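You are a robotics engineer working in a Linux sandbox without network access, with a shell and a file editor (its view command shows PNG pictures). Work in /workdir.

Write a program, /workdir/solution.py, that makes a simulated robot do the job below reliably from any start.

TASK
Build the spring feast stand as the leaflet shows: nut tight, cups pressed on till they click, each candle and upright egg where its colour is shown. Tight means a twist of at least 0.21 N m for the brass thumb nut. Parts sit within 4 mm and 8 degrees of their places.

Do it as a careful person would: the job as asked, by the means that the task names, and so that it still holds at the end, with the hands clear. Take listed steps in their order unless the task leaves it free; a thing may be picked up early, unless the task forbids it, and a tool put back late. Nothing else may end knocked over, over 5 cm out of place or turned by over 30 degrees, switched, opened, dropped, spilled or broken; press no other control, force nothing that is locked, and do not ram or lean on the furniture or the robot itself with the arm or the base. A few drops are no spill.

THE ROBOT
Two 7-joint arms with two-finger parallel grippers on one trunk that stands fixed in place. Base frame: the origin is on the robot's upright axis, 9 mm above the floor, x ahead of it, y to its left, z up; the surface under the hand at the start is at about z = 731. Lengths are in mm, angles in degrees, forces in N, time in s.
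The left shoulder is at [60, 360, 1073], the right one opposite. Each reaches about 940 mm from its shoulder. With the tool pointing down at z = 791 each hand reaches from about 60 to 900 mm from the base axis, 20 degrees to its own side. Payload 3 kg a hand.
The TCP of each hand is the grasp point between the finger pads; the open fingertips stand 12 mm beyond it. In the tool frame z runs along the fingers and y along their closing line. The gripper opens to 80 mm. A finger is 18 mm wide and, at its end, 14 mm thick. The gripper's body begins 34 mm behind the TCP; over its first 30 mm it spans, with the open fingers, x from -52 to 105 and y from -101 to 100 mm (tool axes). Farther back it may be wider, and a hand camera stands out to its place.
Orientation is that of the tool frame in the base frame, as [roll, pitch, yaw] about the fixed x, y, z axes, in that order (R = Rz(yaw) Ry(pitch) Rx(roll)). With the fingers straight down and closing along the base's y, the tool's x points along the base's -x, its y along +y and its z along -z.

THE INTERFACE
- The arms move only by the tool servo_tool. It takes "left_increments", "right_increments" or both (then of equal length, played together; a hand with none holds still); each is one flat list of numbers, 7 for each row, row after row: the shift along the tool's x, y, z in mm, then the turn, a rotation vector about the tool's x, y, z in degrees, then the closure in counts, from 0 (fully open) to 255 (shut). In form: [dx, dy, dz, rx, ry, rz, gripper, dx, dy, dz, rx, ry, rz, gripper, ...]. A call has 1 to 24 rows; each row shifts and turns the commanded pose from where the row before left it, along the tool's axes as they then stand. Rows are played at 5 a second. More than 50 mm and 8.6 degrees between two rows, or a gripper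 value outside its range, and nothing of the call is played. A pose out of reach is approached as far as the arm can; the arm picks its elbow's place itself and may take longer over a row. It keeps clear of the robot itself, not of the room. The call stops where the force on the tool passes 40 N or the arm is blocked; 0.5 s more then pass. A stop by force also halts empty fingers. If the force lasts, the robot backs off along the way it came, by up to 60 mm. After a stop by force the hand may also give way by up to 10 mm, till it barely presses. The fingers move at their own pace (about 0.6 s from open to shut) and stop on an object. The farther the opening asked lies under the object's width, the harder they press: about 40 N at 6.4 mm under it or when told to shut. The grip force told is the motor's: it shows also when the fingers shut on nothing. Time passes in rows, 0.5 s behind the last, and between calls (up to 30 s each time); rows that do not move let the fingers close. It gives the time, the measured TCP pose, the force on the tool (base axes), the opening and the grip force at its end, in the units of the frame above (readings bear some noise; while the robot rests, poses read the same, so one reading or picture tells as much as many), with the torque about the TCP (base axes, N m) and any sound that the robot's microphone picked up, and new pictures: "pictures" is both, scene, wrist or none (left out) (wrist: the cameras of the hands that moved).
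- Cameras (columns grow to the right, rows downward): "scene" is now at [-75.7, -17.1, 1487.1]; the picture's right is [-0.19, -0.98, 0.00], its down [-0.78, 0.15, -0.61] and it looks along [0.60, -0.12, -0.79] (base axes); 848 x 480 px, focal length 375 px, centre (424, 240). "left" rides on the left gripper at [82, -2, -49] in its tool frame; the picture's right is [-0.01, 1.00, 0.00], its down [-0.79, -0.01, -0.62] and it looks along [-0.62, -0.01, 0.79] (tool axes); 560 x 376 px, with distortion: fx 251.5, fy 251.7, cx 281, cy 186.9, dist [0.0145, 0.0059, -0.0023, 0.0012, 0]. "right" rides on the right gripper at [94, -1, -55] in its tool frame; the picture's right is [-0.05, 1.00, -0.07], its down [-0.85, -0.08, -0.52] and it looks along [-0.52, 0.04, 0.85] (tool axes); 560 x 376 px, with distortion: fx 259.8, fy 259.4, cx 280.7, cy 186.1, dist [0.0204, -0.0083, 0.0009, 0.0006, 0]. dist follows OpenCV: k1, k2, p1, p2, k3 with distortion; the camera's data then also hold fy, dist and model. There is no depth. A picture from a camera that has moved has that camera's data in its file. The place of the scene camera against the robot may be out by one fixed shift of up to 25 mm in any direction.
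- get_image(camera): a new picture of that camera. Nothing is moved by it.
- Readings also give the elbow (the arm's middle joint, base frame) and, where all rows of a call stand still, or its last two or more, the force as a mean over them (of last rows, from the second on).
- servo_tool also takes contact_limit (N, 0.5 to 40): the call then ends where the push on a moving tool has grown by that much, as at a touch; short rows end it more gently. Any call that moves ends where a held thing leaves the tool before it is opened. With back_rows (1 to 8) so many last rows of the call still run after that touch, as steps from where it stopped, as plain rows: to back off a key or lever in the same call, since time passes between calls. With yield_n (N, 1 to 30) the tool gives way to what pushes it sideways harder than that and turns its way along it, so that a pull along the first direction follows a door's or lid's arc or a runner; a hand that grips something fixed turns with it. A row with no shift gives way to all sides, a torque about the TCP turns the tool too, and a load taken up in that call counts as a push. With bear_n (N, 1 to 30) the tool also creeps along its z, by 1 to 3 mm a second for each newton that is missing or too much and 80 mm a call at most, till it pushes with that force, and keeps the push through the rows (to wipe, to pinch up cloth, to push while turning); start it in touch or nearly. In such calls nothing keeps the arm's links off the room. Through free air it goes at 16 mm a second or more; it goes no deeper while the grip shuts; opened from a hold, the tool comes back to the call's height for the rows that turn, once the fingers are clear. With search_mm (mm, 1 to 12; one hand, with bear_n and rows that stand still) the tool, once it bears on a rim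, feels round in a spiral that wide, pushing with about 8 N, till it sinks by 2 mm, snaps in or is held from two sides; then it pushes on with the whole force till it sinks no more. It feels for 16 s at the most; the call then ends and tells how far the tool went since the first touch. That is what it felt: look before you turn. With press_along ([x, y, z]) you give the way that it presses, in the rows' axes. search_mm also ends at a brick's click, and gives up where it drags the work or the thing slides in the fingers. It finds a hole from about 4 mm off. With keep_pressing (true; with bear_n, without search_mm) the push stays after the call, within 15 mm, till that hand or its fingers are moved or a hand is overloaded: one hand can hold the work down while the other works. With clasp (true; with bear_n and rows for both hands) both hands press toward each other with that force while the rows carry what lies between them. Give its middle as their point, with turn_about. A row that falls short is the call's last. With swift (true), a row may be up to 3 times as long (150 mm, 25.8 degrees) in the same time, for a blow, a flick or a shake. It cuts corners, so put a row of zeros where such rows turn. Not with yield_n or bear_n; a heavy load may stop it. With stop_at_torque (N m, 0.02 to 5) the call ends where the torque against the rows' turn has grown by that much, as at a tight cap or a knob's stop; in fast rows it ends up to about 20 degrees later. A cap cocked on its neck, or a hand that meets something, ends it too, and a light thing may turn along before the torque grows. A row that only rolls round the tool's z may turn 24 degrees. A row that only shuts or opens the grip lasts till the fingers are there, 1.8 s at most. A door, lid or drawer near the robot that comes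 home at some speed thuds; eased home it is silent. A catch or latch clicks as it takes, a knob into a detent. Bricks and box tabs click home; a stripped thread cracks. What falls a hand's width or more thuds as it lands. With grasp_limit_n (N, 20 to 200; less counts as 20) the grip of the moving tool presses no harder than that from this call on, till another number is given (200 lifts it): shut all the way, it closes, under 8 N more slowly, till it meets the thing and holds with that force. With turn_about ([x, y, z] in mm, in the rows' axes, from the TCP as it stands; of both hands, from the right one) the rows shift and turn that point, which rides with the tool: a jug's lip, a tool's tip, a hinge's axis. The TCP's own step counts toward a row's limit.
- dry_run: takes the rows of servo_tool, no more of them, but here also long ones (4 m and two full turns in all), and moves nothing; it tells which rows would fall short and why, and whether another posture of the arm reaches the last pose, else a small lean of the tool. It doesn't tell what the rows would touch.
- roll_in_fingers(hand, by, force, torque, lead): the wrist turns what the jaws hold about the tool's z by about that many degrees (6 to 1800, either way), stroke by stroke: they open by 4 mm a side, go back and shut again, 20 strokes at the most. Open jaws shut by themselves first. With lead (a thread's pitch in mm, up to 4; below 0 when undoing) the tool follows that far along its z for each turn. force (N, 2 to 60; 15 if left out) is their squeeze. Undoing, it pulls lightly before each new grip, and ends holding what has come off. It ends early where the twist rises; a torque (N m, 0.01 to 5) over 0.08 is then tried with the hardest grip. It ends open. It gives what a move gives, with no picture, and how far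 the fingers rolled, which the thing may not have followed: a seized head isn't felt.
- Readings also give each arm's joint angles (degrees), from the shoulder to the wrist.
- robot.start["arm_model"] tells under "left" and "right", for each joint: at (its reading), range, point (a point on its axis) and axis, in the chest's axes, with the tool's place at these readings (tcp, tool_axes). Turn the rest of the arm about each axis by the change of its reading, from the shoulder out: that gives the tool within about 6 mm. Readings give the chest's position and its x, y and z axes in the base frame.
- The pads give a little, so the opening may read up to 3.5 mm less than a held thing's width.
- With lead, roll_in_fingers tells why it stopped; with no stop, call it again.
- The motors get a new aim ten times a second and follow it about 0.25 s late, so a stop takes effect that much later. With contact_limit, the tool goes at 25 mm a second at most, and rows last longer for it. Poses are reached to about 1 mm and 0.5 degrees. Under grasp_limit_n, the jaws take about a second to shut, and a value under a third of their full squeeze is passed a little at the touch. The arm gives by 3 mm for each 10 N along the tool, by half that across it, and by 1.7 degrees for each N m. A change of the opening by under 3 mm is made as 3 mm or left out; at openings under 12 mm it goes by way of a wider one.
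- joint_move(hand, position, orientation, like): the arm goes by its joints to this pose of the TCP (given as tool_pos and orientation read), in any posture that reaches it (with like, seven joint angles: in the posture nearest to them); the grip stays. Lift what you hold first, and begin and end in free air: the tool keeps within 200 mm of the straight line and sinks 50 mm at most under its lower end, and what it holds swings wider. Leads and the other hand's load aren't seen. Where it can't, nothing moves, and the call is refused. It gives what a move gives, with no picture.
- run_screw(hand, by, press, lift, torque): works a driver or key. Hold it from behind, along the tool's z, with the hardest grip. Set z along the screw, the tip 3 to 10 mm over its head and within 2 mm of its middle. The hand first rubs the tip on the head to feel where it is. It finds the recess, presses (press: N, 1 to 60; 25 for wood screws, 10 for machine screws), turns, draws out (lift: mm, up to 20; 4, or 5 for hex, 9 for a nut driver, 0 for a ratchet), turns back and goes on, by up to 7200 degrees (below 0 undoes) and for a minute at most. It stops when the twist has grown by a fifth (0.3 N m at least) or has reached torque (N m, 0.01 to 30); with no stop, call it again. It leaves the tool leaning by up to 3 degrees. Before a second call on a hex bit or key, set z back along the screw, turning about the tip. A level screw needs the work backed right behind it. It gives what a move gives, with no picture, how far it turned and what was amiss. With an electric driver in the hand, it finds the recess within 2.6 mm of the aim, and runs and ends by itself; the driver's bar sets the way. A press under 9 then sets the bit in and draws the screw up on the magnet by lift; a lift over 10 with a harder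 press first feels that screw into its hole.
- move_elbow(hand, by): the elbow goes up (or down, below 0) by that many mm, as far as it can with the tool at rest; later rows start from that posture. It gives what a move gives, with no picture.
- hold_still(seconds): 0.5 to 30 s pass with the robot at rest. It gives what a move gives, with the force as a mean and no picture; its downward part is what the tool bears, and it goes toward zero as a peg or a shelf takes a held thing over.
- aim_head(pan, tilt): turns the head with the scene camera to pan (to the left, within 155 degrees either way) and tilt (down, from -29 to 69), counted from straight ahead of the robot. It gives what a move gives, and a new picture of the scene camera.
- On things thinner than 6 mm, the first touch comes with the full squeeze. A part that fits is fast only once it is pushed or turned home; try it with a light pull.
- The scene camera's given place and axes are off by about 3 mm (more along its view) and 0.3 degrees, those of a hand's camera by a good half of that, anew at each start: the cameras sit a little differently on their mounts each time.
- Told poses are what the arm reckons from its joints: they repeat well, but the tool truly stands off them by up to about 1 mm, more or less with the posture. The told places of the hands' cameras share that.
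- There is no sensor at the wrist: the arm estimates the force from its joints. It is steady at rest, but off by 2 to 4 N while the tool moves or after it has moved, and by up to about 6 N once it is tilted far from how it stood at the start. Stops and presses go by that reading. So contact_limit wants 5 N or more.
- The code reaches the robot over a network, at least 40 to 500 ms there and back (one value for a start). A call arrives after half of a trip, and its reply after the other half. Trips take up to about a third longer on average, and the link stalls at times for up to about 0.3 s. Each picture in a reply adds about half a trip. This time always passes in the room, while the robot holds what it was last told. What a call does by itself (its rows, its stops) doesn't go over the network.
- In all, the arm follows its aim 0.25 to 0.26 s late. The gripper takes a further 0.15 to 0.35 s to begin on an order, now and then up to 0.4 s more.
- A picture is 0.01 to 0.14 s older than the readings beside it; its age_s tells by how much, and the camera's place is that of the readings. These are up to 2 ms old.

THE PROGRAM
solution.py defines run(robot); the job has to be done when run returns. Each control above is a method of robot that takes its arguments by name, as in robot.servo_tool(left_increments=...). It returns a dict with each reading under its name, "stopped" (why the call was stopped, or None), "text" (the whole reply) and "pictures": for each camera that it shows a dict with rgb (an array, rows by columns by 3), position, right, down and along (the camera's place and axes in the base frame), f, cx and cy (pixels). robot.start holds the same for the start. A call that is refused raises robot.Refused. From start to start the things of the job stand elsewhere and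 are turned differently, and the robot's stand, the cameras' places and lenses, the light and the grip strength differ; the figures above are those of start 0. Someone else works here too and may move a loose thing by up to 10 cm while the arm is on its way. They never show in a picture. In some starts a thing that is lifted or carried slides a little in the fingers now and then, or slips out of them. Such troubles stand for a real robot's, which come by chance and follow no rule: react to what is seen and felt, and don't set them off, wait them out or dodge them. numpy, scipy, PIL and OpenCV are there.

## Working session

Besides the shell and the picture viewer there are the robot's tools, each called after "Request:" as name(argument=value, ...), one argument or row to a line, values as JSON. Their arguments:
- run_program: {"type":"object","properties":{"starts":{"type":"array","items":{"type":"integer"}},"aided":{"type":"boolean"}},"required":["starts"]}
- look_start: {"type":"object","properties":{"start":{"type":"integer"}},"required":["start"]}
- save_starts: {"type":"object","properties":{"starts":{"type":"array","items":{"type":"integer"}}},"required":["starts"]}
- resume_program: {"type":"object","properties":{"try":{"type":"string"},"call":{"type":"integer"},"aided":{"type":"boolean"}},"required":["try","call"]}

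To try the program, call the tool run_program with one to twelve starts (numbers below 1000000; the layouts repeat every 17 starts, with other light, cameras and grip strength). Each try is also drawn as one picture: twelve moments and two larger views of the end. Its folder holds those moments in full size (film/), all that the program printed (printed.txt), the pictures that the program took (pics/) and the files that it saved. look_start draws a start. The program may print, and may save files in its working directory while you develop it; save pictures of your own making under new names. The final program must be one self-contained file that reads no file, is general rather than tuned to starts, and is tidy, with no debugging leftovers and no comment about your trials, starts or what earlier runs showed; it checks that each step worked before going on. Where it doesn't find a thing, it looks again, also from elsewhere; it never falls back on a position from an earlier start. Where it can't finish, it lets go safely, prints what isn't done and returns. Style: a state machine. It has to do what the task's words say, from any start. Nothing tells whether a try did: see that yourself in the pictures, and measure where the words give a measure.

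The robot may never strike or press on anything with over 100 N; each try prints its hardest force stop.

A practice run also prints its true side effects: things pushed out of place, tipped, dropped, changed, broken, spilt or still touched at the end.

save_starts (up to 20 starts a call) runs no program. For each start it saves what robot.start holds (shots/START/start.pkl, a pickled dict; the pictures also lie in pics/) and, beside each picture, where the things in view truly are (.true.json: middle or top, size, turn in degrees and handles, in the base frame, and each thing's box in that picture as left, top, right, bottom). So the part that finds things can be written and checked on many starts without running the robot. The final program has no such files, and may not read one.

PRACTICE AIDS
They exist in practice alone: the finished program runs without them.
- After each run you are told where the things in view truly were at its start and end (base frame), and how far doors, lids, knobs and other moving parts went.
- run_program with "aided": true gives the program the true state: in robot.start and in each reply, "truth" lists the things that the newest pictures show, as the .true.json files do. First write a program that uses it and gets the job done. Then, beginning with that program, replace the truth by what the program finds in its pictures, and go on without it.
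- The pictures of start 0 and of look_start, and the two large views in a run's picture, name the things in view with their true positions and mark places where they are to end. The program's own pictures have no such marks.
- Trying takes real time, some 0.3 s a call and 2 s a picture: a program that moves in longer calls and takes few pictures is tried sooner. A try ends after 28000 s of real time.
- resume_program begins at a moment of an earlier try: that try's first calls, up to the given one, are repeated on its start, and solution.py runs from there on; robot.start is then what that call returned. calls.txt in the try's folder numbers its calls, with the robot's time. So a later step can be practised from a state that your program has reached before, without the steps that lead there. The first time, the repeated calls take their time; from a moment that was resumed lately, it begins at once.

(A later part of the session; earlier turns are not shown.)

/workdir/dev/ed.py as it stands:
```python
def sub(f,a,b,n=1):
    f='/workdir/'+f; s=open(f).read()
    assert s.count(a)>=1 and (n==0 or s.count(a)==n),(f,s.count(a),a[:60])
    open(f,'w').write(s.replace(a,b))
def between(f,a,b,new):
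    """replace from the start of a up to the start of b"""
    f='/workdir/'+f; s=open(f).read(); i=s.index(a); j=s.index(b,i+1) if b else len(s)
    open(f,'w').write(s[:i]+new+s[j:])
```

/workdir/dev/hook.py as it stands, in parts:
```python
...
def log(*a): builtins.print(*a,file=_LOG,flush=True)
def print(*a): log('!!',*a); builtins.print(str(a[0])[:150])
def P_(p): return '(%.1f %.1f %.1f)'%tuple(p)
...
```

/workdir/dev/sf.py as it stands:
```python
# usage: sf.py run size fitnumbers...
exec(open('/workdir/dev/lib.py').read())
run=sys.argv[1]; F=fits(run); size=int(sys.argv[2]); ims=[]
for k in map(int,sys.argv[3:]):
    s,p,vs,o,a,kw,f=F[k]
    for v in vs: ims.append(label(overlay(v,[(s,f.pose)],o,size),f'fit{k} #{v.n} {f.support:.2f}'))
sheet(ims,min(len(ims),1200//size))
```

Request:
run_program(
  starts=[20,21,23,24],
  aided=true,
)

```text
start 20: the program ran to its end; ended at 310 s after 155 calls; force stops 0; side effects: kh egg1 is still touched; picture: runs/017_start20/film.png
truly, at the start (base frame, mm): copper feast stand middle [470.0, -133.0, 798.0], turned -107.0 degrees; walnut hub block middle [429.0, 153.0, 753.0], turned -158.0 degrees; copper top dish middle [471.0, 271.0, 757.0], turned 96.0 degrees; ribboned wheat pot middle [427.0, 55.0, 786.0], turned 79.0 degrees; brass candle arm middle [733.0, 247.0, 748.0], turned 35.0 degrees; red feast candle middle [575.0, -409.0, 785.0], turned -95.0 degrees; red wooden egg middle [305.0, -443.0, 760.0], turned -35.0 degrees; brass candle arm middle [491.0, 129.0, 757.0], turned -68.0 degrees; blue feast candle middle [594.0, -369.0, 785.0], turned 149.0 degrees; blue wooden egg middle [304.0, -234.0, 760.0], turned 156.0 degrees; brass candle arm middle [610.0, 279.0, 757.0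], turned -122.0 degrees; green feast candle middle [563.0, -564.0, 785.0], turned 108.0 degrees; green wooden egg middle [493.0, -419.0, 771.0], turned 71.0 degrees; brass candle arm middle [543.0, 27.0, 748.0], turned 15.0 degrees; yellow feast candle middle [562.0, -480.0, 785.0], turned 129.0 degrees; yellow wooden egg middle [482.0, -484.0, 771.0], turned 55.0 degrees
truly, at the end (base frame, mm): copper feast stand middle [470.0, -133.0, 798.0], turned -107.0 degrees; walnut hub block middle [429.0, 153.0, 753.0], turned -158.0 degrees; copper top dish middle [471.0, 271.0, 757.0], turned 96.0 degrees; ribboned wheat pot middle [427.0, 55.0, 786.0], turned 79.0 degrees; brass candle arm middle [733.0, 247.0, 748.0], turned 35.0 degrees; red feast candle middle [575.0, -409.0, 785.0], turned -95.0 degrees; red wooden egg middle [544.0, -94.0, 767.0], turned -47.0 degrees; brass candle arm middle [491.0, 129.0, 757.0], turned -68.0 degrees; blue feast candle middle [594.0, -369.0, 785.0], turned 149.0 degrees; blue wooden egg middle [431.0, -59.0, 767.0], turned -135.0 degrees; brass candle arm middle [610.0, 279.0, 757.0], turned -122.0 degrees; green feast candle middle [563.0, -564.0, 785.0], turned 108.0 degrees; green wooden egg middle [396.0, -171.0, 767.0], turned 68.0 degrees; brass candle arm middle [543.0, 27.0, 748.0], turned 15.0 degrees; yellow feast candle middle [562.0, -480.0, 785.0], turned 129.0 degrees; yellow wooden egg middle [569.0, -170.0, 1224.0], turned 41.0 degrees
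The yellow egg sits askew, and is set anew.
pick (yellow egg): the part is not where it was
align (yellow egg): there is no room to put the part down
align (yellow egg): there is no room to put the part down
align (yellow egg): there is no room to put the part down
align (yellow egg): there is no room to put the part down
align (yellow egg): there is no room to put the part down
align (yellow egg): there is no room to put the part down
align (yellow egg): there is no room to put the part down
align (yellow egg): there is no room to put the part down
align (yellow egg): there is no room to put the part down
align (yellow egg): there is no room to put the part down
align (yellow egg): there is no room to put the part down
align (yellow egg): there is no room to put the part down
finish (yellow egg): there is no room to put the part down
finish (yellow egg): there is no room to put the part down
finish (yellow egg): there is no room to put the part down
Not done: yellow egg, hub, arm, arm, arm, arm, dish, nut, cup, cup, cup, cup, pot, blue candle, green candle, yellow candle, red candle

start 21: the program ran to its end; ended at 649 s after 341 calls; force stops 0; side effects: kh arm0 is still touched; picture: runs/017_start21/film.png
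truly, at the start (base frame, mm): copper feast stand middle [577.0, -88.0, 799.0], turned -82.0 degrees; walnut hub block middle [476.0, 154.0, 753.0], turned -157.0 degrees; copper top dish middle [462.0, 257.0, 757.0], turned 126.0 degrees; ribboned wheat pot middle [443.0, 383.0, 777.0], turned 20.0 degrees; brass candle arm middle [567.0, 275.0, 757.0], turned 46.0 degrees; red feast candle middle [627.0, -389.0, 785.0], turned -14.0 degrees; red wooden egg middle [575.0, -562.0, 760.0], turned -104.0 degrees; brass candle arm middle [540.0, 97.0, 756.0], turned 84.0 degrees; blue feast candle middle [625.0, -512.0, 785.0], turned 159.0 degrees; blue wooden egg middle [476.0, -609.0, 760.0], turned 67.0 degrees; brass candle arm middle [607.0, 408.0, 748.0], turned 50.0 degrees; green feast candle middle [647.0, -305.0, 785.0], turned 141.0 degrees; green wooden egg middle [557.0, -438.0, 771.0], turned -112.0 degrees; brass candle arm middle [605.0, 228.0, 757.0], turned -15.0 degrees; yellow feast candle middle [653.0, -456.0, 785.0], turned 2.0 degrees; yellow wooden egg middle [556.0, -372.0, 770.0], turned -29.0 degrees
truly, at the end (base frame, mm): copper feast stand middle [578.0, -88.0, 799.0], turned -82.0 degrees; walnut hub block middle [570.0, -150.0, 763.0], turned 99.0 degrees; copper top dish middle [462.0, 257.0, 757.0], turned 126.0 degrees; ribboned wheat pot middle [443.0, 383.0, 777.0], turned 20.0 degrees; brass candle arm middle [639.0, -130.0, 1168.0], turned -83.0 degrees; red feast candle middle [627.0, -389.0, 785.0], turned -14.0 degrees; red wooden egg middle [629.0, -21.0, 767.0], turned -170.0 degrees; brass candle arm middle [634.0, -64.0, 745.0], turned -30.0 degrees; blue feast candle middle [625.0, -513.0, 785.0], turned 159.0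 degrees; blue wooden egg middle [511.0, -38.0, 767.0], turned 89.0 degrees; brass candle arm middle [607.0, 408.0, 748.0], turned 50.0 degrees; green feast candle middle [647.0, -305.0, 785.0], turned 141.0 degrees; green wooden egg middle [527.0, -155.0, 767.0], turned -93.0 degrees; brass candle arm middle [619.0, -37.0, 747.0], turned -32.0 degrees; yellow feast candle middle [653.0, -456.0, 785.0], turned 2.0 degrees; yellow wooden egg middle [645.0, -138.0, 767.0], turned 63.0 degrees
The yellow egg sits askew, and is set anew.
insert (yellow egg): the part does not go into its seat
The yellow egg sits askew, and is set anew.
The arm sits askew, and is set anew.
verify (arm): the part has left its seat
verify (arm): the part has left its seat
align (arm): there is no room to put the part down
align (arm): there is no room to put the part down
align (arm): there is no room to put the part down
align (arm): there is no room to put the part down
align (arm): there is no room to put the part down
align (arm): there is no room to put the part down
align (arm): there is no room to put the part down
align (arm): there is no room to put the part down
align (arm): there is no room to put the part down
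align (arm): there is no room to put the part down
align (arm): there is no room to put the part down
finish (arm): there is no room to put the part down
finish (arm): there is no room to put the part down
finish (arm): there is no room to put the part down
Not done: arm, arm, arm, arm, dish, nut, cup, cup, cup, cup, pot, blue candle, green candle, yellow candle, red candle

start 23: the program ran to its end; ended at 1407 s after 761 calls; force stops 0; side effects: none; picture: runs/017_start23/film.png
truly, at the start (base frame, mm): copper feast stand middle [490.0, -96.0, 808.0], turned -101.0 degrees; walnut hub block middle [382.0, 211.0, 765.0], turned 160.0 degrees; copper top dish middle [363.0, 309.0, 768.0], turned 108.0 degrees; ribboned wheat pot middle [290.0, 95.0, 788.0], turned 79.0 degrees; brass candle arm middle [492.0, 423.0, 760.0], turned 6.0 degrees; red feast candle middle [622.0, -346.0, 795.0], turned 127.0 degrees; red wooden egg middle [516.0, -348.0, 781.0], turned -80.0 degrees; brass candle arm middle [500.0, 180.0, 768.0], turned 44.0 degrees; blue feast candle middle [595.0, -274.0, 795.0], turned -143.0 degrees; blue wooden egg middle [612.0, -549.0, 771.0], turned 113.0 degrees; brass candle arm middle [657.0, 282.0, 760.0], turned -84.0 degrees; green feast candle middle [579.0, -468.0, 795.0], turned -173.0 degrees; green wooden egg middle [513.0, -411.0, 781.0], turned 28.0 degrees; brass candle arm middle [312.0, -93.0, 760.0], turned -36.0 degrees; yellow feast candle middle [592.0, -399.0, 795.0], turned 45.0 degrees; yellow wooden egg middle [448.0, -406.0, 779.0], turned -61.0 degrees
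truly, at the end (base frame, mm): copper feast stand middle [490.0, -91.0, 808.0], turned -100.0 degrees; walnut hub block middle [490.0, -91.0, 835.0], turned 169.0 degrees; copper top dish middle [491.0, -91.0, 857.0], turned 44.0 degrees; ribboned wheat pot middle [490.0, -90.0, 898.0], turned 77.0 degrees; red feast candle middle [469.0, -182.0, 902.0], turned 144.0 degrees; red wooden egg middle [555.0, -45.0, 778.0], turned -120.0 degrees; brass candle arm middle [480.0, -144.0, 842.0], turned -101.0 degrees; blue feast candle middle [579.0, -107.0, 902.0], turned -139.0 degrees; blue wooden egg middle [445.0, -25.0, 778.0], turned 134.0 degrees; brass candle arm middle [437.0, -80.0, 842.0], turned 169.0 degrees; green feast candle middle [508.0, -2.0, 902.0], turned -146.0 degrees; green wooden egg middle [425.0, -136.0, 778.0], turned 53.0 degrees; brass candle arm middle [501.0, -37.0, 842.0], turned 79.0 degrees; yellow feast candle middle [401.0, -73.0, 902.0], turned 65.0 degrees; yellow wooden egg middle [535.0, -156.0, 778.0], turned 130.0 degrees; brass candle cup middle [403.0, -74.0, 867.0], turned 169.0 degrees
insert (yellow egg): the part does not go into its seat
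The yellow egg sits askew, and is set anew.
align (dish): the dish slipped out of the fingers
pick (cup): the cup slipped out of the fingers
press (cup): the cup did not snap on
The feast stand is built.

start 24: the program ran to its end; ended at 604 s after 321 calls; force stops 0; side effects: none; picture: runs/017_start24/film.png
truly, at the start (base frame, mm): copper feast stand middle [424.0, 58.0, 812.0], turned -90.0 degrees; walnut hub block middle [332.0, 337.0, 768.0], turned -35.0 degrees; copper top dish middle [338.0, 434.0, 771.0], turned 34.0 degrees; ribboned wheat pot middle [251.0, 102.0, 791.0], turned -144.0 degrees; brass candle arm middle [738.0, 419.0, 763.0], turned -99.0 degrees; red feast candle middle [532.0, -335.0, 799.0], turned 163.0 degrees; red wooden egg middle [623.0, -269.0, 774.0], turned -152.0 degrees; brass candle arm middle [588.0, 272.0, 763.0], turned 68.0 degrees; blue feast candle middle [537.0, -166.0, 799.0], turned 151.0 degrees; blue wooden egg middle [357.0, -346.0, 783.0], turned 128.0 degrees; brass candle arm middle [285.0, 253.0, 771.0], turned -159.0 degrees; green feast candle middle [534.0, -219.0, 799.0], turned -42.0 degrees; green wooden egg middle [462.0, -277.0, 785.0], turned -13.0 degrees; brass candle arm middle [355.0, 574.0, 763.0], turned -164.0 degrees; yellow feast candle middle [545.0, -292.0, 799.0], turned 132.0 degrees; yellow wooden egg middle [460.0, -212.0, 785.0], turned 137.0 degrees
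truly, at the end (base frame, mm): copper feast stand middle [424.0, 59.0, 812.0], turned -90.0 degrees; walnut hub block middle [424.0, 59.0, 841.0], turned 0.0 degrees; copper top dish middle [338.0, 434.0, 771.0], turned 34.0 degrees; ribboned wheat pot middle [251.0, 102.0, 791.0], turned -144.0 degrees; brass candle arm middle [738.0, 419.0, 763.0], turned -99.0 degrees; red feast candle middle [532.0, -334.0, 799.0], turned 163.0 degrees; red wooden egg middle [482.0, 117.0, 781.0], turned 44.0 degrees; brass candle arm middle [494.0, 583.0, 763.0], turned 30.0 degrees; blue feast candle middle [537.0, -165.0, 799.0], turned 151.0 degrees; blue wooden egg middle [366.0, 116.0, 781.0], turned 118.0 degrees; brass candle arm middle [285.0, 253.0, 771.0], turned -159.0 degrees; green feast candle middle [534.0, -218.0, 799.0], turned -42.0 degrees; green wooden egg middle [366.0, 0.0, 781.0], turned -7.0 degrees; brass candle arm middle [367.0, 59.0, 846.0], turned -180.0 degrees; yellow feast candle middle [545.0, -292.0, 799.0], turned 132.0 degrees; yellow wooden egg middle [482.0, 1.0, 781.0], turned -109.0 degrees
insert (yellow egg): the part does not go into its seat
insert (yellow egg): the part does not go into its seat
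The yellow egg sits askew, and is set anew.
The yellow egg sits askew, and is set anew.
align (arm): there is no room to put the part down
align (arm): there is no room to put the part down
align (arm): there is no room to put the part down
align (arm): there is no room to put the part down
align (arm): there is no room to put the part down
align (arm): there is no room to put the part down
align (arm): there is no room to put the part down
align (arm): there is no room to put the part down
align (arm): there is no room to put the part down
align (arm): there is no room to put the part down
align (arm): there is no room to put the part down
align (arm): there is no room to put the part down
align (arm): there is no room to put the part down
Not done: arm, arm, arm, dish, nut, cup, cup, cup, cup, pot, blue candle, green candle, yellow candle, red candle
```

```bash
cd /workdir; sed -i "s/^def print(\*a): log('!!',\*a); builtins.print(str(a\[0\])\[:150\])/def print(*a): log('!!',*a); str(a[0]).startswith(('Not d','The feast')) and builtins.print(str(a[0])[:40])/" dev/hook.py; for s in 20 21 23 24; do echo == $s $(grep -o ' t[0-9]*$' runs/017_start$s/log.txt | tail -1); awk '/^ALIGN/{k=$2$3} /  hold/{sub(/#.*/,"",k); print k,$0}' runs/017_start$s/log.txt | sed 's/  hold//; s/fit//g; s/prior err//; s/dyaw//; s/tilt//' | cut -c1-130 | head -22; done
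```

```text
== 20 t356
redegg  SLID 4 q0.19 d(0.0 0.0 0.0) r-0.0 5 q0.70 d(1.6 -0.0 0.6) r3.4 | (0.5 0.3 -0.7)  0/0  0
blueegg  SLID 10 q0.14 d(0.0 -0.0 0.0) r-0.0 11 q0.62 d(1.6 -0.0 0.3) r0.2 | (0.4 -0.5 -1.3)  0/0  0
greenegg  SLID 16 q0.38 d(0.2 -0.0 0.0) r-0.6 17 q0.65 d(2.8 0.0 -1.2) r0.9 | (0.6 -1.0 -0.0)  0/2  0
yellowegg  SLID 22 q0.27 d(0.0 -0.0 0.0) r0.0 23 q0.49 d(-0.2 0.0 -0.5) r14.8 | (0.4 -0.5 -0.3)  0/1  0
yellowegg  SLID 32 q0.22 d(0.0 -0.0 0.0) r-0.0 33 q0.54 d(-1.3 0.0 -0.6) r40.2 | (0.3 -1.0 -0.3)  0/3  0
yellowegg  SLID 35 q0.20 d(0.0 -0.0 0.0) r0.0 36 q0.34 d(4.0 0.0 -3.1) r21.1 | (-1.0 -0.7 -1.5)  40/3  0
yellowegg  SLID 37 q0.19 d(0.0 -0.0 0.0) r0.0 38 q0.35 d(5.0 -0.0 -3.7) r24.2 | (-1.0 -0.7 -1.5)  40/3  0
yellowegg   39 q0.22 d(0.0 0.0 0.0) r0.0 40 q0.30 d(2.0 0.0 -1.6) r7.7 | (-1.0 -0.7 -1.5)  40/3  0
== 21 t685
redegg   4 q0.54 d(0.2 -0.0 0.0) r-0.5 5 q0.68 d(1.9 -0.0 -1.2) r-0.4 | (-0.5 -0.1 0.6)  0/1  -0
blueegg  SLID 10 q0.16 d(0.0 -0.0 0.0) r-0.1 11 q0.50 d(0.3 -0.0 1.5) r1.8 | (0.2 -0.0 -0.1)  0/1  -0
greenegg  SLID 16 q0.15 d(0.3 -0.0 -0.0) r-1.3 17 q0.60 d(1.4 0.0 0.4) r0.6 | (-0.2 -0.5 -0.3)  4/4  0
yellowegg  SLID 22 q0.23 d(0.0 -0.0 0.0) r0.0 23 q0.47 d(3.1 0.0 -0.7) r-7.9 | (-0.9 0.3 0.2)  0/0  0
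yellowegg  SLID 30 q0.20 d(-0.0 -0.0 -0.0) r-0.0 31 q0.33 d(5.0 0.0 -4.6) r-4.9 | (0.5 -0.2 0.7)  0/8  0
yellowegg  SLID 33 q0.10 d(0.0 0.0 0.0) r-0.0 34 q0.47 d(-2.0 -0.0 5.3) r-10.4 | (5.3 0.4 -3.8)  5/8  -0
yellowegg   41 q0.30 d(0.0 -0.0 0.0) r0.0 42 q0.38 d(2.1 -0.0 -2.5) r3.0 | (0.3 -0.1 0.7)  0/4  0
hub   47 q0.80 d(-0.1 -0.0 -0.0) r0.1 48 q0.77 d(-0.6 -0.0 0.2) r0.0 | (0.3 -0.1 0.8)  0/0  -0
arm  SLID 54 q0.20 d(-0.0 0.0 0.0) r-0.0 55 q0.32 d(-0.2 0.0 3.5) r2.8 | (-0.0 -0.5 0.2)  0/0  0
arm   63 q0.35 d(-0.1 0.0 -0.0) r-0.1 64 q0.47 d(-0.3 0.0 -0.1) r-3.1 | (-1.6 -1.0 3.4)  2/4  -3
arm  SLID 66 q0.34 d(0.0 0.0 0.0) r0.0 67 q0.74 d(-3.3 -0.0 1.0) r-10.9 | (0.1 -0.4 0.1)  20/20  -0
arm   75 q0.80 d(0.0 0.0 0.0) r0.0 76 q0.81 d(-0.4 -0.0 1.5) r1.6 | (0.8 0.2 -0.1)  20/20  -0
arm  SLID 84 q0.32 d(-0.0 -0.0 -0.0) r-0.0 85 q0.61 d(4.7 -0.0 -3.2) r0.3 | (0.5 0.4 -1.3)  0/0  0
arm   88 q0.69 d(-0.0 -0.0 -0.0) r-0.0 89 q0.67 d(0.2 0.0 -2.6) r-5.8 | (4.7 0.6 -4.0)  0/0  0
arm   90 q0.76 d(-0.0 -0.0 -0.0) r-0.0 91 q0.77 d(-1.0 -0.0 0.1) r-0.8 | (4.7 0.6 -4.0)  0/0  0
arm   92 q0.77 d(-0.0 -0.0 -0.0) r-0.0 93 q0.76 d(-0.5 -0.0 0.3) r0.3 | (4.7 0.6 -4.0)  0/0  0
== 23 t1899
redegg   4 q0.59 d(-0.1 -0.0 -0.0) r0.2 5 q0.72 d(1.9 0.0 -1.5) r0.5 | (0.5 0.3 0.5)  0/2  0
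blueegg   10 q0.58 d(0.2 0.0 0.0) r-0.6 11 q0.65 d(1.9 0.0 -0.5) r1.7 | (1.0 0.4 -0.5)  0/0  -0
greenegg  SLID 16 q0.52 d(0.0 -0.0 0.0) r-0.1 17 q0.73 d(2.4 -0.0 -1.3) r1.2 | (0.4 0.5 1.0)  0/0  0
yellowegg  SLID 22 q0.19 d(0.0 0.0 0.0) r0.0 23 q0.44 d(10.9 0.1 -4.3) r-30.6 | (0.8 0.2 -0.5)  0/1  0
yellowegg  SLID 25 q0.30 d(-0.0 0.0 -0.0) r0.0 26 q0.53 d(-8.0 0.0 4.9) r18.0 | (12.4 0.4 -3.8)  0/30  0
yellowegg  SLID 33 q0.10 d(-0.0 -0.0 -0.0) r0.0 34 q0.53 d(2.4 0.0 0.2) r2.5 | (-0.6 0.7 -0.2)  0/2  -0
hub  SLID 41 q0.50 d(-0.3 0.0 -0.0) r-0.1 42 q0.74 d(-0.9 0.0 -0.0) r-0.5 | (-0.1 -0.4 0.5)  0/0  -0
arm  SLID 48 q0.54 d(-0.0 0.0 -0.0) r-0.0 49 q0.90 d(4.0 0.0 -3.7) r-2.1 | (-0.5 -0.0 -0.6)  0/0  0
arm   57 q0.75 d(0.1 0.0 -0.2) r0.4 58 q0.86 d(0.7 0.0 -1.2) r0.9 | (0.2 0.3 0.5)  0/2  0
arm   64 q0.65 d(0.0 0.0 -0.0) r-0.0 65 q0.70 d(2.7 0.0 -4.2) r-2.7 | (0.2 -0.4 -0.6)  0/0  -0
arm   73 q0.13 d(0.0 0.0 0.0) r-0.1 74 q0.27 d(1.0 -0.0 4.1) r3.2 | (-0.7 -0.5 -0.6)  0/1  0
dish  SLID 81 q0.33 d(-0.4 -0.0 0.0) r-0.8 82 q0.71 d(1.3 -1.1 -0.5) r-1.9 | (0.3 0.1 -0.5)  0/2  -0
nut   88 q1.00 d(0.2 0.0 0.0) r0.2 89 q1.00 d(0.5 0.0 -0.1) r0.4 | prior 
cup  SLID 95 q0.41 d(-0.0 0.0 -0.0) r-0.0 96 q0.79 d(1.7 -0.0 -1.4) r0.3 | prior 
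cup  SLID 103 q0.56 d(0.1 -0.0 0.0) r0.1 104 q0.81 d(2.5 0.1 -0.9) r0.6 | prior 
cup   110 q0.68 d(-0.1 0.0 -0.0) r0.0 111 q0.74 d(1.6 -0.1 -1.7) r-7.7 | prior 
cup  SLID 117 q0.44 d(-0.1 0.0 -0.0) r-0.0 118 q0.63 d(2.3 0.0 -1.5) r0.5 | prior 
cup  SLID 121 q0.19 d(-0.0 -0.0 -0.0) r-0.0 122 q0.60 d(-1.7 0.0 0.2) r4.9 | prior 
pot  SLID 128 q0.39 d(0.3 0.0 -0.0) r0.6 129 q0.59 d(0.1 0.0 1.8) r-0.2 | (0.1 0.6 -0.3)  20/20  0
bluecandle   134 q0.41 d(-0.0 0.0 -0.0) r-0.0 135 q0.50 d(1.7 0.0 -1.2) r-1.4 | (0.3 0.9 -0.1)  3/3  0
greencandle   141 q0.69 d(-0.1 -0.0 -0.0) r-0.2 142 q0.88 d(-0.2 -0.0 -0.7) r-0.2 | (0.1 0.9 1.2)  3/3  0
yellowcandle  SLID 148 q0.47 d(0.0 0.0 -0.0) r0.0 149 q0.68 d(0.5 0.2 -0.4) r-0.5 | (0.1 0.3 0.7)  2/2  0
== 24 t660
redegg   4 q0.60 d(0.1 -0.0 0.0) r-0.4 5 q0.71 d(-0.5 -0.0 1.5) r2.7 | (-0.9 -0.1 0.1)  0/1  0
blueegg  SLID 10 q0.26 d(0.1 0.0 0.0) r-0.3 11 q0.61 d(1.5 -0.0 -0.4) r0.7 | (0.3 0.7 -1.1)  12/12  -0
greenegg   18 q0.61 d(-0.0 -0.0 -0.0) r-0.0 19 q0.67 d(0.6 -0.0 -0.2) r0.7 | (0.2 -0.2 -0.0)  0/0  -0
yellowegg  SLID 24 q0.15 d(0.0 -0.0 0.0) r0.0 25 q0.45 d(1.5 0.0 -1.9) r10.2 | (0.5 0.1 0.3)  0/0  0
yellowegg   27 q0.35 d(-0.0 -0.0 -0.0) r-0.0 28 q0.40 d(-2.6 0.0 2.5) r-2.4 | (1.3 -0.1 -1.4)  0/11  0
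yellowegg  SLID 30 q0.28 d(-0.0 0.0 -0.0) r-0.0 31 q0.46 d(-0.7 -0.0 0.4) r-4.7 | (1.4 0.4 -1.5)  10/23  -0
yellowegg  SLID 38 q0.06 d(0.0 0.0 -0.0) r-0.0 39 q0.54 d(1.8 0.0 2.8) r-12.6 | (-0.6 -0.3 -0.1)  0/4  -0
yellowegg   46 q0.54 d(0.0 -0.0 0.0) r0.0 47 q0.60 d(0.3 -0.0 1.8) r-12.2 | (1.2 -0.5 -1.0)  0/4  -0
hub   54 q0.55 d(-0.3 0.0 -0.0) r-0.2 55 q0.58 d(-0.8 0.0 0.2) r-0.5 | (0.1 -0.3 0.3)  0/0  -1
arm   61 q0.55 d(0.0 0.1 -0.4) r0.7 62 q0.71 d(-0.6 0.1 -1.9) r-1.8 | (0.4 0.2 -0.7)  0/1  -0
arm  SLID 68 q0.34 d(0.0 0.0 0.0) r0.0 69 q0.78 d(4.1 0.0 -4.0) r-1.1 | (-0.6 -0.1 -0.7)  0/0  -0
arm   72 q0.76 d(-0.0 -0.0 0.0) r0.0 73 q0.95 d(-2.9 0.0 4.5) r1.9 | (4.2 0.1 -4.5)  1/0  -0
```

```bash
cd /workdir && L=runs/017_start23/log.txt; grep -B7 -A14 "slipped out" $L | grep -v " pic$" | cut -c1-175; sed -n '/^TIGHTEN/,/^VERIFY/p' $L | grep "bear\|RELEASE" | cut -c1-110 | sed 's/bear_n=12.0 stop_a=0.5//' | tail -7; grep -B2 "^RELEASE nut" $L | cut -c1-120
```

```text
  fit79 r45 [333] d (-0.2 0.0 0.1) rot (0.6 -0.3 -0.6) sup 0.92 len 935
   #334 l servo 11 contac=9.0 (357.1 268.3 783.4) F(0 0 2) M 0.04 w 21.8 j3 -6 j7 58 
   #335 l servo 1 grasp_=40 (357.1 268.3 783.3) F(-0 -0 2) M 0.01 w 4.2 j3 -6 j7 58 
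   #336 l servo 8 (357.2 267.9 833.3) F(2 -0 -0) M -0.29 w 4.5 j3 -2 j7 42 
ALIGN dish #336 t729
   #337 l servo 14 (376.7 228.2 924.5) F(1 0 0) M 0.1 w 0.0 j3 -0 j7 29 {'stopped': 'stopped in row 6 (left hand): the held thing left ', 'heard': 'thud'}
!! align (dish): the dish slipped out of the fingers
RECOVER dish #337 t732
   #338 l servo 1 (377.0 227.9 924.4) F(1 -0 0) M 0.16 w 10.0 j3 -0 j7 29 
   #339 l servo 5 (376.0 221.2 954.1) F(-1 0 -1) M -0.17 w 10.0 j3 0 j7 28 
CHOOSE dish #339 t733
SEARCH dish #339 t733
   #340 l servo 6 (318.6 115.5 948.6) F(1 1 -1) M -0.07 w 10.0 j3 0 j7 14 
   #342 l servo 6 (410.8 207.9 948.2) F(0 2 -1) M -0.07 w 10.0 j3 -17 j7 -31 
CHOOSE dish #343 t740
LOCATE dish #343 t740
   #344 l servo 10 (387.8 259.1 887.4) F(1 0 -1) M -0.17 w 10.0 j3 -10 j7 21 
   #346 l servo 5 (386.8 369.2 887.0) F(1 1 -1) M -0.11 w 10.0 j3 -22 j7 8 
--
   #533 r servo 1 (524.6 -598.6 877.1) F(1 -1 4) M 0.11 w 36.0 j3 24 j7 -54 
   #534 r servo 13 (518.4 -545.3 802.7) F(1 -1 1) M 0.22 w 36.0 j3 14 j7 -62 
  fit101 r18 [535] d (-0.2 -0.1 0.0) rot (0.4 -0.1 0.1) sup 0.91 len 315
   #536 r servo 13 contac=9.0 (518.0 -545.3 770.5) F(1 -1 4) M 0.28 w 36.0 j3 12 j7 -60 
   #537 r servo 1 grasp_=40 (517.9 -545.3 770.6) F(1 -1 4) M 0.18 w 18.5 j3 12 j7 -61 
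   #538 r servo 8 (518.5 -544.9 819.6) F(1 0 3) M -0.04 w 0.0 j3 16 j7 -64 {'stopped': 'stopped in row 8 (right hand): the held thing left'}
!! pick (cup): the cup slipped out of the fingers
RECOVER cup #538 t1276
   #539 r servo 1 (518.5 -544.9 819.5) F(1 0 3) M -0.03 w 10.0 j3 16 j7 -64 
   #540 r servo 5 (518.3 -545.3 850.0) F(1 -0 1) M -0.02 w 10.0 j3 18 j7 -66 
CHOOSE cup #540 t1278
LOCATE cup #540 t1279
   #541 r servo 9 (457.7 -326.7 876.3) F(2 -0 2) M 0.07 w 10.0 j3 28 j7 3 
   #543 r servo 5 (458.6 -216.6 876.4) F(0 -1 3) M 0.15 w 10.0 j3 36 j7 21 
PLAN cup #544 t1290
   #545 r move_ 0 by=300 (458.6 -217.0 876.4) F(1 -2 3) M 0.14 w 10.0 j3 36 j7 20 {'right hand out of reach, ': 'row 1'}
  = cup (409.0 -273.8 769.1) tilt 0.0 q 0.87  | cost 1 lean 0 spin 5
PICK cup #545 t1294
   #546 r servo 1 (458.6 -217.0 876.4) F(1 -2 3) M 0.16 w 36.0 j3 36 j7 20 
   #465 l servo 24  (491.8 -94.0 873.7) F(2 2 2) M -0.14 w 24.5 j3 21 j7 -13 {'stopped':
   #471 l servo 6 bear_n=12.0 (491.6 -92.3 873.8) F(-1 6 12) M 0.01 w 24.8 j3 3 j7 78 
   #478 l servo 24  (492.2 -92.8 870.2) F(0 2 1) M -0.46 w 24.5 j3 11 j7 40 {'stopped': 
   #484 l servo 6 bear_n=12.0 (492.3 -92.1 874.0) F(-1 4 12) M 0.04 w 25.0 j3 3 j7 82 
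   #491 l servo 24  (491.9 -92.7 870.5) F(3 1 -1) M -0.31 w 24.5 j3 11 j7 40 {'stopped':
   #497 l servo 6 bear_n=12.0 (491.7 -92.6 873.6) F(-2 6 11) M 0.24 w 25.0 j3 3 j7 83 
RELEASE nut #498 t1189
   #497 l servo 6 bear_n=12.0 (491.7 -92.6 873.6) F(-2 6 11) M 0.24 w 25.0 j3 3 j7 83 
   #498 l servo 1 (491.7 -92.5 873.6) F(2 3 1) M -0.12 w 36.0 j3 3 j7 83 
RELEASE nut #498 t1189
```

```bash
cd /workdir && for s in 21 23; do grep "  sight" runs/017_start$s/log.txt | sed 's/  sight //; s/fit//' | cut -c1-130; done
```

```text
red egg 8 True q0.83 off (-0.4 0.0 -0.0) ideal (-0.4 0.0 -0.0) tilt 0.4 err(0.0 -0.5 -0.3) tilt 0/1 dyaw 0
blue egg 14 True q0.72 off (0.4 -0.2 0.0) ideal (0.4 -0.2 0.0) tilt 3.2 err(-0.2 0.1 -0.3) tilt 3/2 dyaw -0
green egg 20 True q0.72 off (0.3 1.1 0.0) ideal (0.3 1.1 0.0) tilt 4.5 err(-0.7 -1.0 -0.3) tilt 4/4 dyaw 0
yellow egg 26 False q0.67 off (-6.2 1.3 3.1) ideal (-6.2 1.3 3.1) tilt 8.5 err(-4.3 -0.7 2.6) tilt 8/3 dyaw -0
yellow egg 28 False q0.67 off (-1.9 -1.4 0.5) ideal (-1.9 -1.4 0.5) tilt 8.2 err(-0.4 -1.1 -0.1) tilt 8/3 dyaw -0
yellow egg 37 False q0.48 off (-3.8 4.5 0.9) ideal (-3.8 4.5 0.9) tilt 14.6 err(-1.5 0.7 -0.2) tilt 15/15 dyaw -0
yellow egg 39 False q0.67 off (-3.1 3.2 1.9) ideal (-3.1 3.2 1.9) tilt 14.5 err(-0.3 -0.7 0.8) tilt 14/15 dyaw -0
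yellow egg 45 True q0.67 off (-2.2 1.0 0.9) ideal (-2.2 1.0 0.9) tilt 1.4 err(-1.6 0.0 0.6) tilt 1/4 dyaw -0
hub 52 True q0.90 off (-0.4 -0.4 -0.9) ideal (-0.4 -0.4 -0.9) tilt 0.3 err(0.2 -0.2 -1.0) tilt 0/0 dyaw -0
arm 59 False q0.63 off (2.4 -0.2 5.1) ideal (2.4 -0.2 5.1) tilt 7.4 err(-0.7 -0.3 3.9) tilt 7/4 dyaw -0
arm 61 False q0.56 off (1.2 4.3 -7.0) ideal (1.2 4.3 -7.0) tilt 1.8 err(0.5 -2.4 -3.0) tilt 2/4 dyaw -4
arm 71 False q0.00 off (0.3 3.4 -11.7) ideal (0.3 3.4 -11.7) tilt 2.0 err(8.2 0.6 52.6) tilt 2/56 dyaw -1
arm 73 False q0.00 off (-3.9 -0.8 -7.5) ideal (-3.9 -0.8 -7.5) tilt 5.1 err(4.8 0.2 53.3) tilt 5/56 dyaw 4
arm 80 True q0.00 off (0.8 1.6 -0.4) ideal (0.8 1.6 -0.4) tilt 1.7 err(1.1 -15.8 90.3) tilt 2/90 dyaw 35
arm 82 False q0.00 off (1.9 -2.8 -3.2) ideal (1.9 -2.8 -3.2) tilt 5.5 err(2.0 -14.9 92.2) tilt 6/90 dyaw 42
red egg 8 True q0.73 off (2.4 -0.7 0.0) ideal (2.4 -0.7 0.0) tilt 1.6 err(-1.3 1.2 0.1) tilt 2/3 dyaw 0
blue egg 14 True q0.76 off (0.7 -0.5 -0.2) ideal (0.7 -0.5 -0.2) tilt 1.7 err(-1.0 1.2 -0.1) tilt 2/0 dyaw 0
green egg 20 True q0.80 off (0.7 1.3 0.1) ideal (0.7 1.3 0.1) tilt 4.2 err(-1.0 1.0 0.1) tilt 4/3 dyaw -0
yellow egg 29 False q0.52 off (-2.7 1.5 1.8) ideal (-2.7 1.5 1.8) tilt 8.1 err(-1.1 2.2 1.6) tilt 8/11 dyaw -0
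yellow egg 31 False q0.61 off (-4.7 -0.5 1.6) ideal (-4.7 -0.5 1.6) tilt 11.4 err(-1.5 1.4 1.2) tilt 11/11 dyaw 0
yellow egg 37 False q0.64 off (-5.5 -1.8 1.4) ideal (-5.5 -1.8 1.4) tilt 2.6 err(-4.0 1.3 1.4) tilt 3/2 dyaw -0
yellow egg 39 True q0.64 off (1.9 1.1 -0.1) ideal (1.9 1.1 -0.1) tilt 5.9 err(0.8 1.8 -0.1) tilt 6/2 dyaw 0
hub 46 True q0.87 off (-0.8 -0.1 -0.4) ideal (-0.8 -0.1 -0.4) tilt 0.2 err(0.2 0.6 -0.1) tilt 0/0 dyaw 0
arm 53 False q0.93 off (-0.8 -0.2 4.3) ideal (-0.8 -0.2 4.3) tilt 6.6 err(-2.4 0.9 3.8) tilt 7/4 dyaw 0
arm 55 True q0.85 off (1.8 -0.2 -1.1) ideal (1.8 -0.2 -1.1) tilt 4.5 err(0.7 0.5 -0.3) tilt 4/4 dyaw 0
arm 62 True q0.96 off (0.8 -0.1 1.3) ideal (0.8 -0.1 1.3) tilt 2.0 err(0.0 0.3 1.8) tilt 2/2 dyaw 0
arm 69 False q0.99 off (-0.5 -0.5 4.7) ideal (-0.5 -0.5 4.7) tilt 7.1 err(0.5 2.5 3.8) tilt 7/4 dyaw 0
arm 71 True q0.85 off (1.4 -0.7 0.0) ideal (1.4 -0.7 0.0) tilt 4.7 err(0.0 0.6 0.7) tilt 5/4 dyaw 1
arm 78 True q0.96 off (-0.8 0.2 -0.1) ideal (-0.8 0.2 -0.1) tilt 1.1 err(-0.5 0.8 1.1) tilt 1/1 dyaw -0
dish 86 True q0.96 off (-0.1 -0.0 0.2) ideal (-0.1 -0.0 0.2) tilt 0.2 err(-0.6 1.1 0.8) tilt 0/0 dyaw -0
nut 93 True q1.00 off (-0.8 -1.5 -0.0) ideal (-0.8 -1.5 -0.0) tilt 1.1 
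cup 100 True q0.97 off (0.9 0.0 0.0) ideal (2.1 1.1 -2.6) tilt 2.2 
cup 108 True q0.96 off (-0.2 -0.4 -0.0) ideal (-0.5 -1.7 -2.2) tilt 2.5 
cup 115 True q0.93 off (-1.7 2.9 -0.0) ideal (0.2 -1.5 -2.2) tilt 2.8 
cup 126 True q0.95 off (0.3 -1.8 0.0) ideal (2.3 -1.8 -3.4) tilt 3.2 
pot 132 True q0.71 off (2.1 -1.1 0.1) ideal (2.1 -1.1 0.1) tilt 4.2 err(-0.5 0.6 1.1) tilt 4/0 dyaw -0
blue candle 139 True q0.91 off (-1.5 -0.1 -1.0) ideal (2.3 -2.2 -5.0) tilt 3.3 err(1.4 1.7 -2.1) tilt 3/2 dyaw -0
green candle 146 True q0.93 off (-0.5 -0.2 0.0) ideal (0.1 -2.9 -3.5) tilt 2.7 err(-1.4 1.2 -0.6) tilt 3/2 dyaw -0
yellow candle 153 False q0.84 off (-3.7 2.2 -0.1) ideal (4.9 2.1 -4.3) tilt 3.2 err(-1.1 0.2 -1.4) tilt 3/2 dyaw 0
yellow candle 155 True q0.81 off (0.4 -0.1 -0.0) ideal (0.7 0.1 -4.1) tilt 2.3 err(-0.6 0.3 -1.1) tilt 2/2 dyaw -0
red candle 162 True q0.91 off (0.8 -0.1 -2.5) ideal (1.7 -0.9 -5.8) tilt 6.1 err(1.9 2.2 -3.0) tilt 6/9 dyaw 0
red egg 164 True q0.79 off (-1.9 2.7 2.4) ideal (-1.9 2.7 2.4) tilt 5.0 err(-2.0 2.8 2.3) tilt 5/2 dyaw -0
blue egg 165 False q0.83 off (8.2 1.7 2.4) ideal (8.2 1.7 2.4) tilt 17.6 err(0.2 1.5 1.4) tilt 18/0 dyaw -0
green egg 166 True q0.76 off (3.2 0.1 1.4) ideal (3.2 0.1 1.4) tilt 6.5 err(-0.6 2.0 1.3) tilt 6/0 dyaw 0
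yellow egg 167 False q0.83 off (3.0 3.1 1.7) ideal (3.0 3.1 1.7) tilt 10.8 err(-1.3 2.9 1.3) tilt 11/3 dyaw 0
pot 168 True q0.60 off (1.9 1.4 -1.8) ideal (1.9 1.4 -1.8) tilt 2.9 err(-0.5 2.1 -0.7) tilt 3/0 dyaw -0
blue candle 169 True q0.92 off (-1.3 -0.9 1.0) ideal (1.5 -1.9 -3.0) tilt 2.6 err(-0.9 0.9 -0.1) tilt 3/2 dyaw -0
green candle 170 True q0.93 off (-2.1 0.1 1.4) ideal (-0.1 -1.3 -2.0) tilt 2.5 err(-1.4 1.1 0.9) tilt 2/2 dyaw 0
yellow candle 171 True q0.80 off (0.3 -0.2 1.4) ideal (0.7 0.2 -2.7) tilt 2.7 err(-0.2 1.0 0.2) tilt 3/2 dyaw -0
red candle 172 True q0.90 off (0.8 -0.1 0.8) ideal (1.9 -0.9 -2.5) tilt 8.9 err(-0.7 1.6 0.0) tilt 9/9 dyaw 0
blue egg 174 True q0.72 off (0.0 -0.4 -0.0) ideal (0.0 -0.4 -0.0) tilt 0.4 err(-2.1 1.6 0.1) tilt 0/0 dyaw 0
yellow egg 176 True q0.85 off (0.3 0.8 0.0) ideal (0.3 0.8 0.0) tilt 2.3 err(-1.5 2.8 0.1) tilt 2/3 dyaw 0
```

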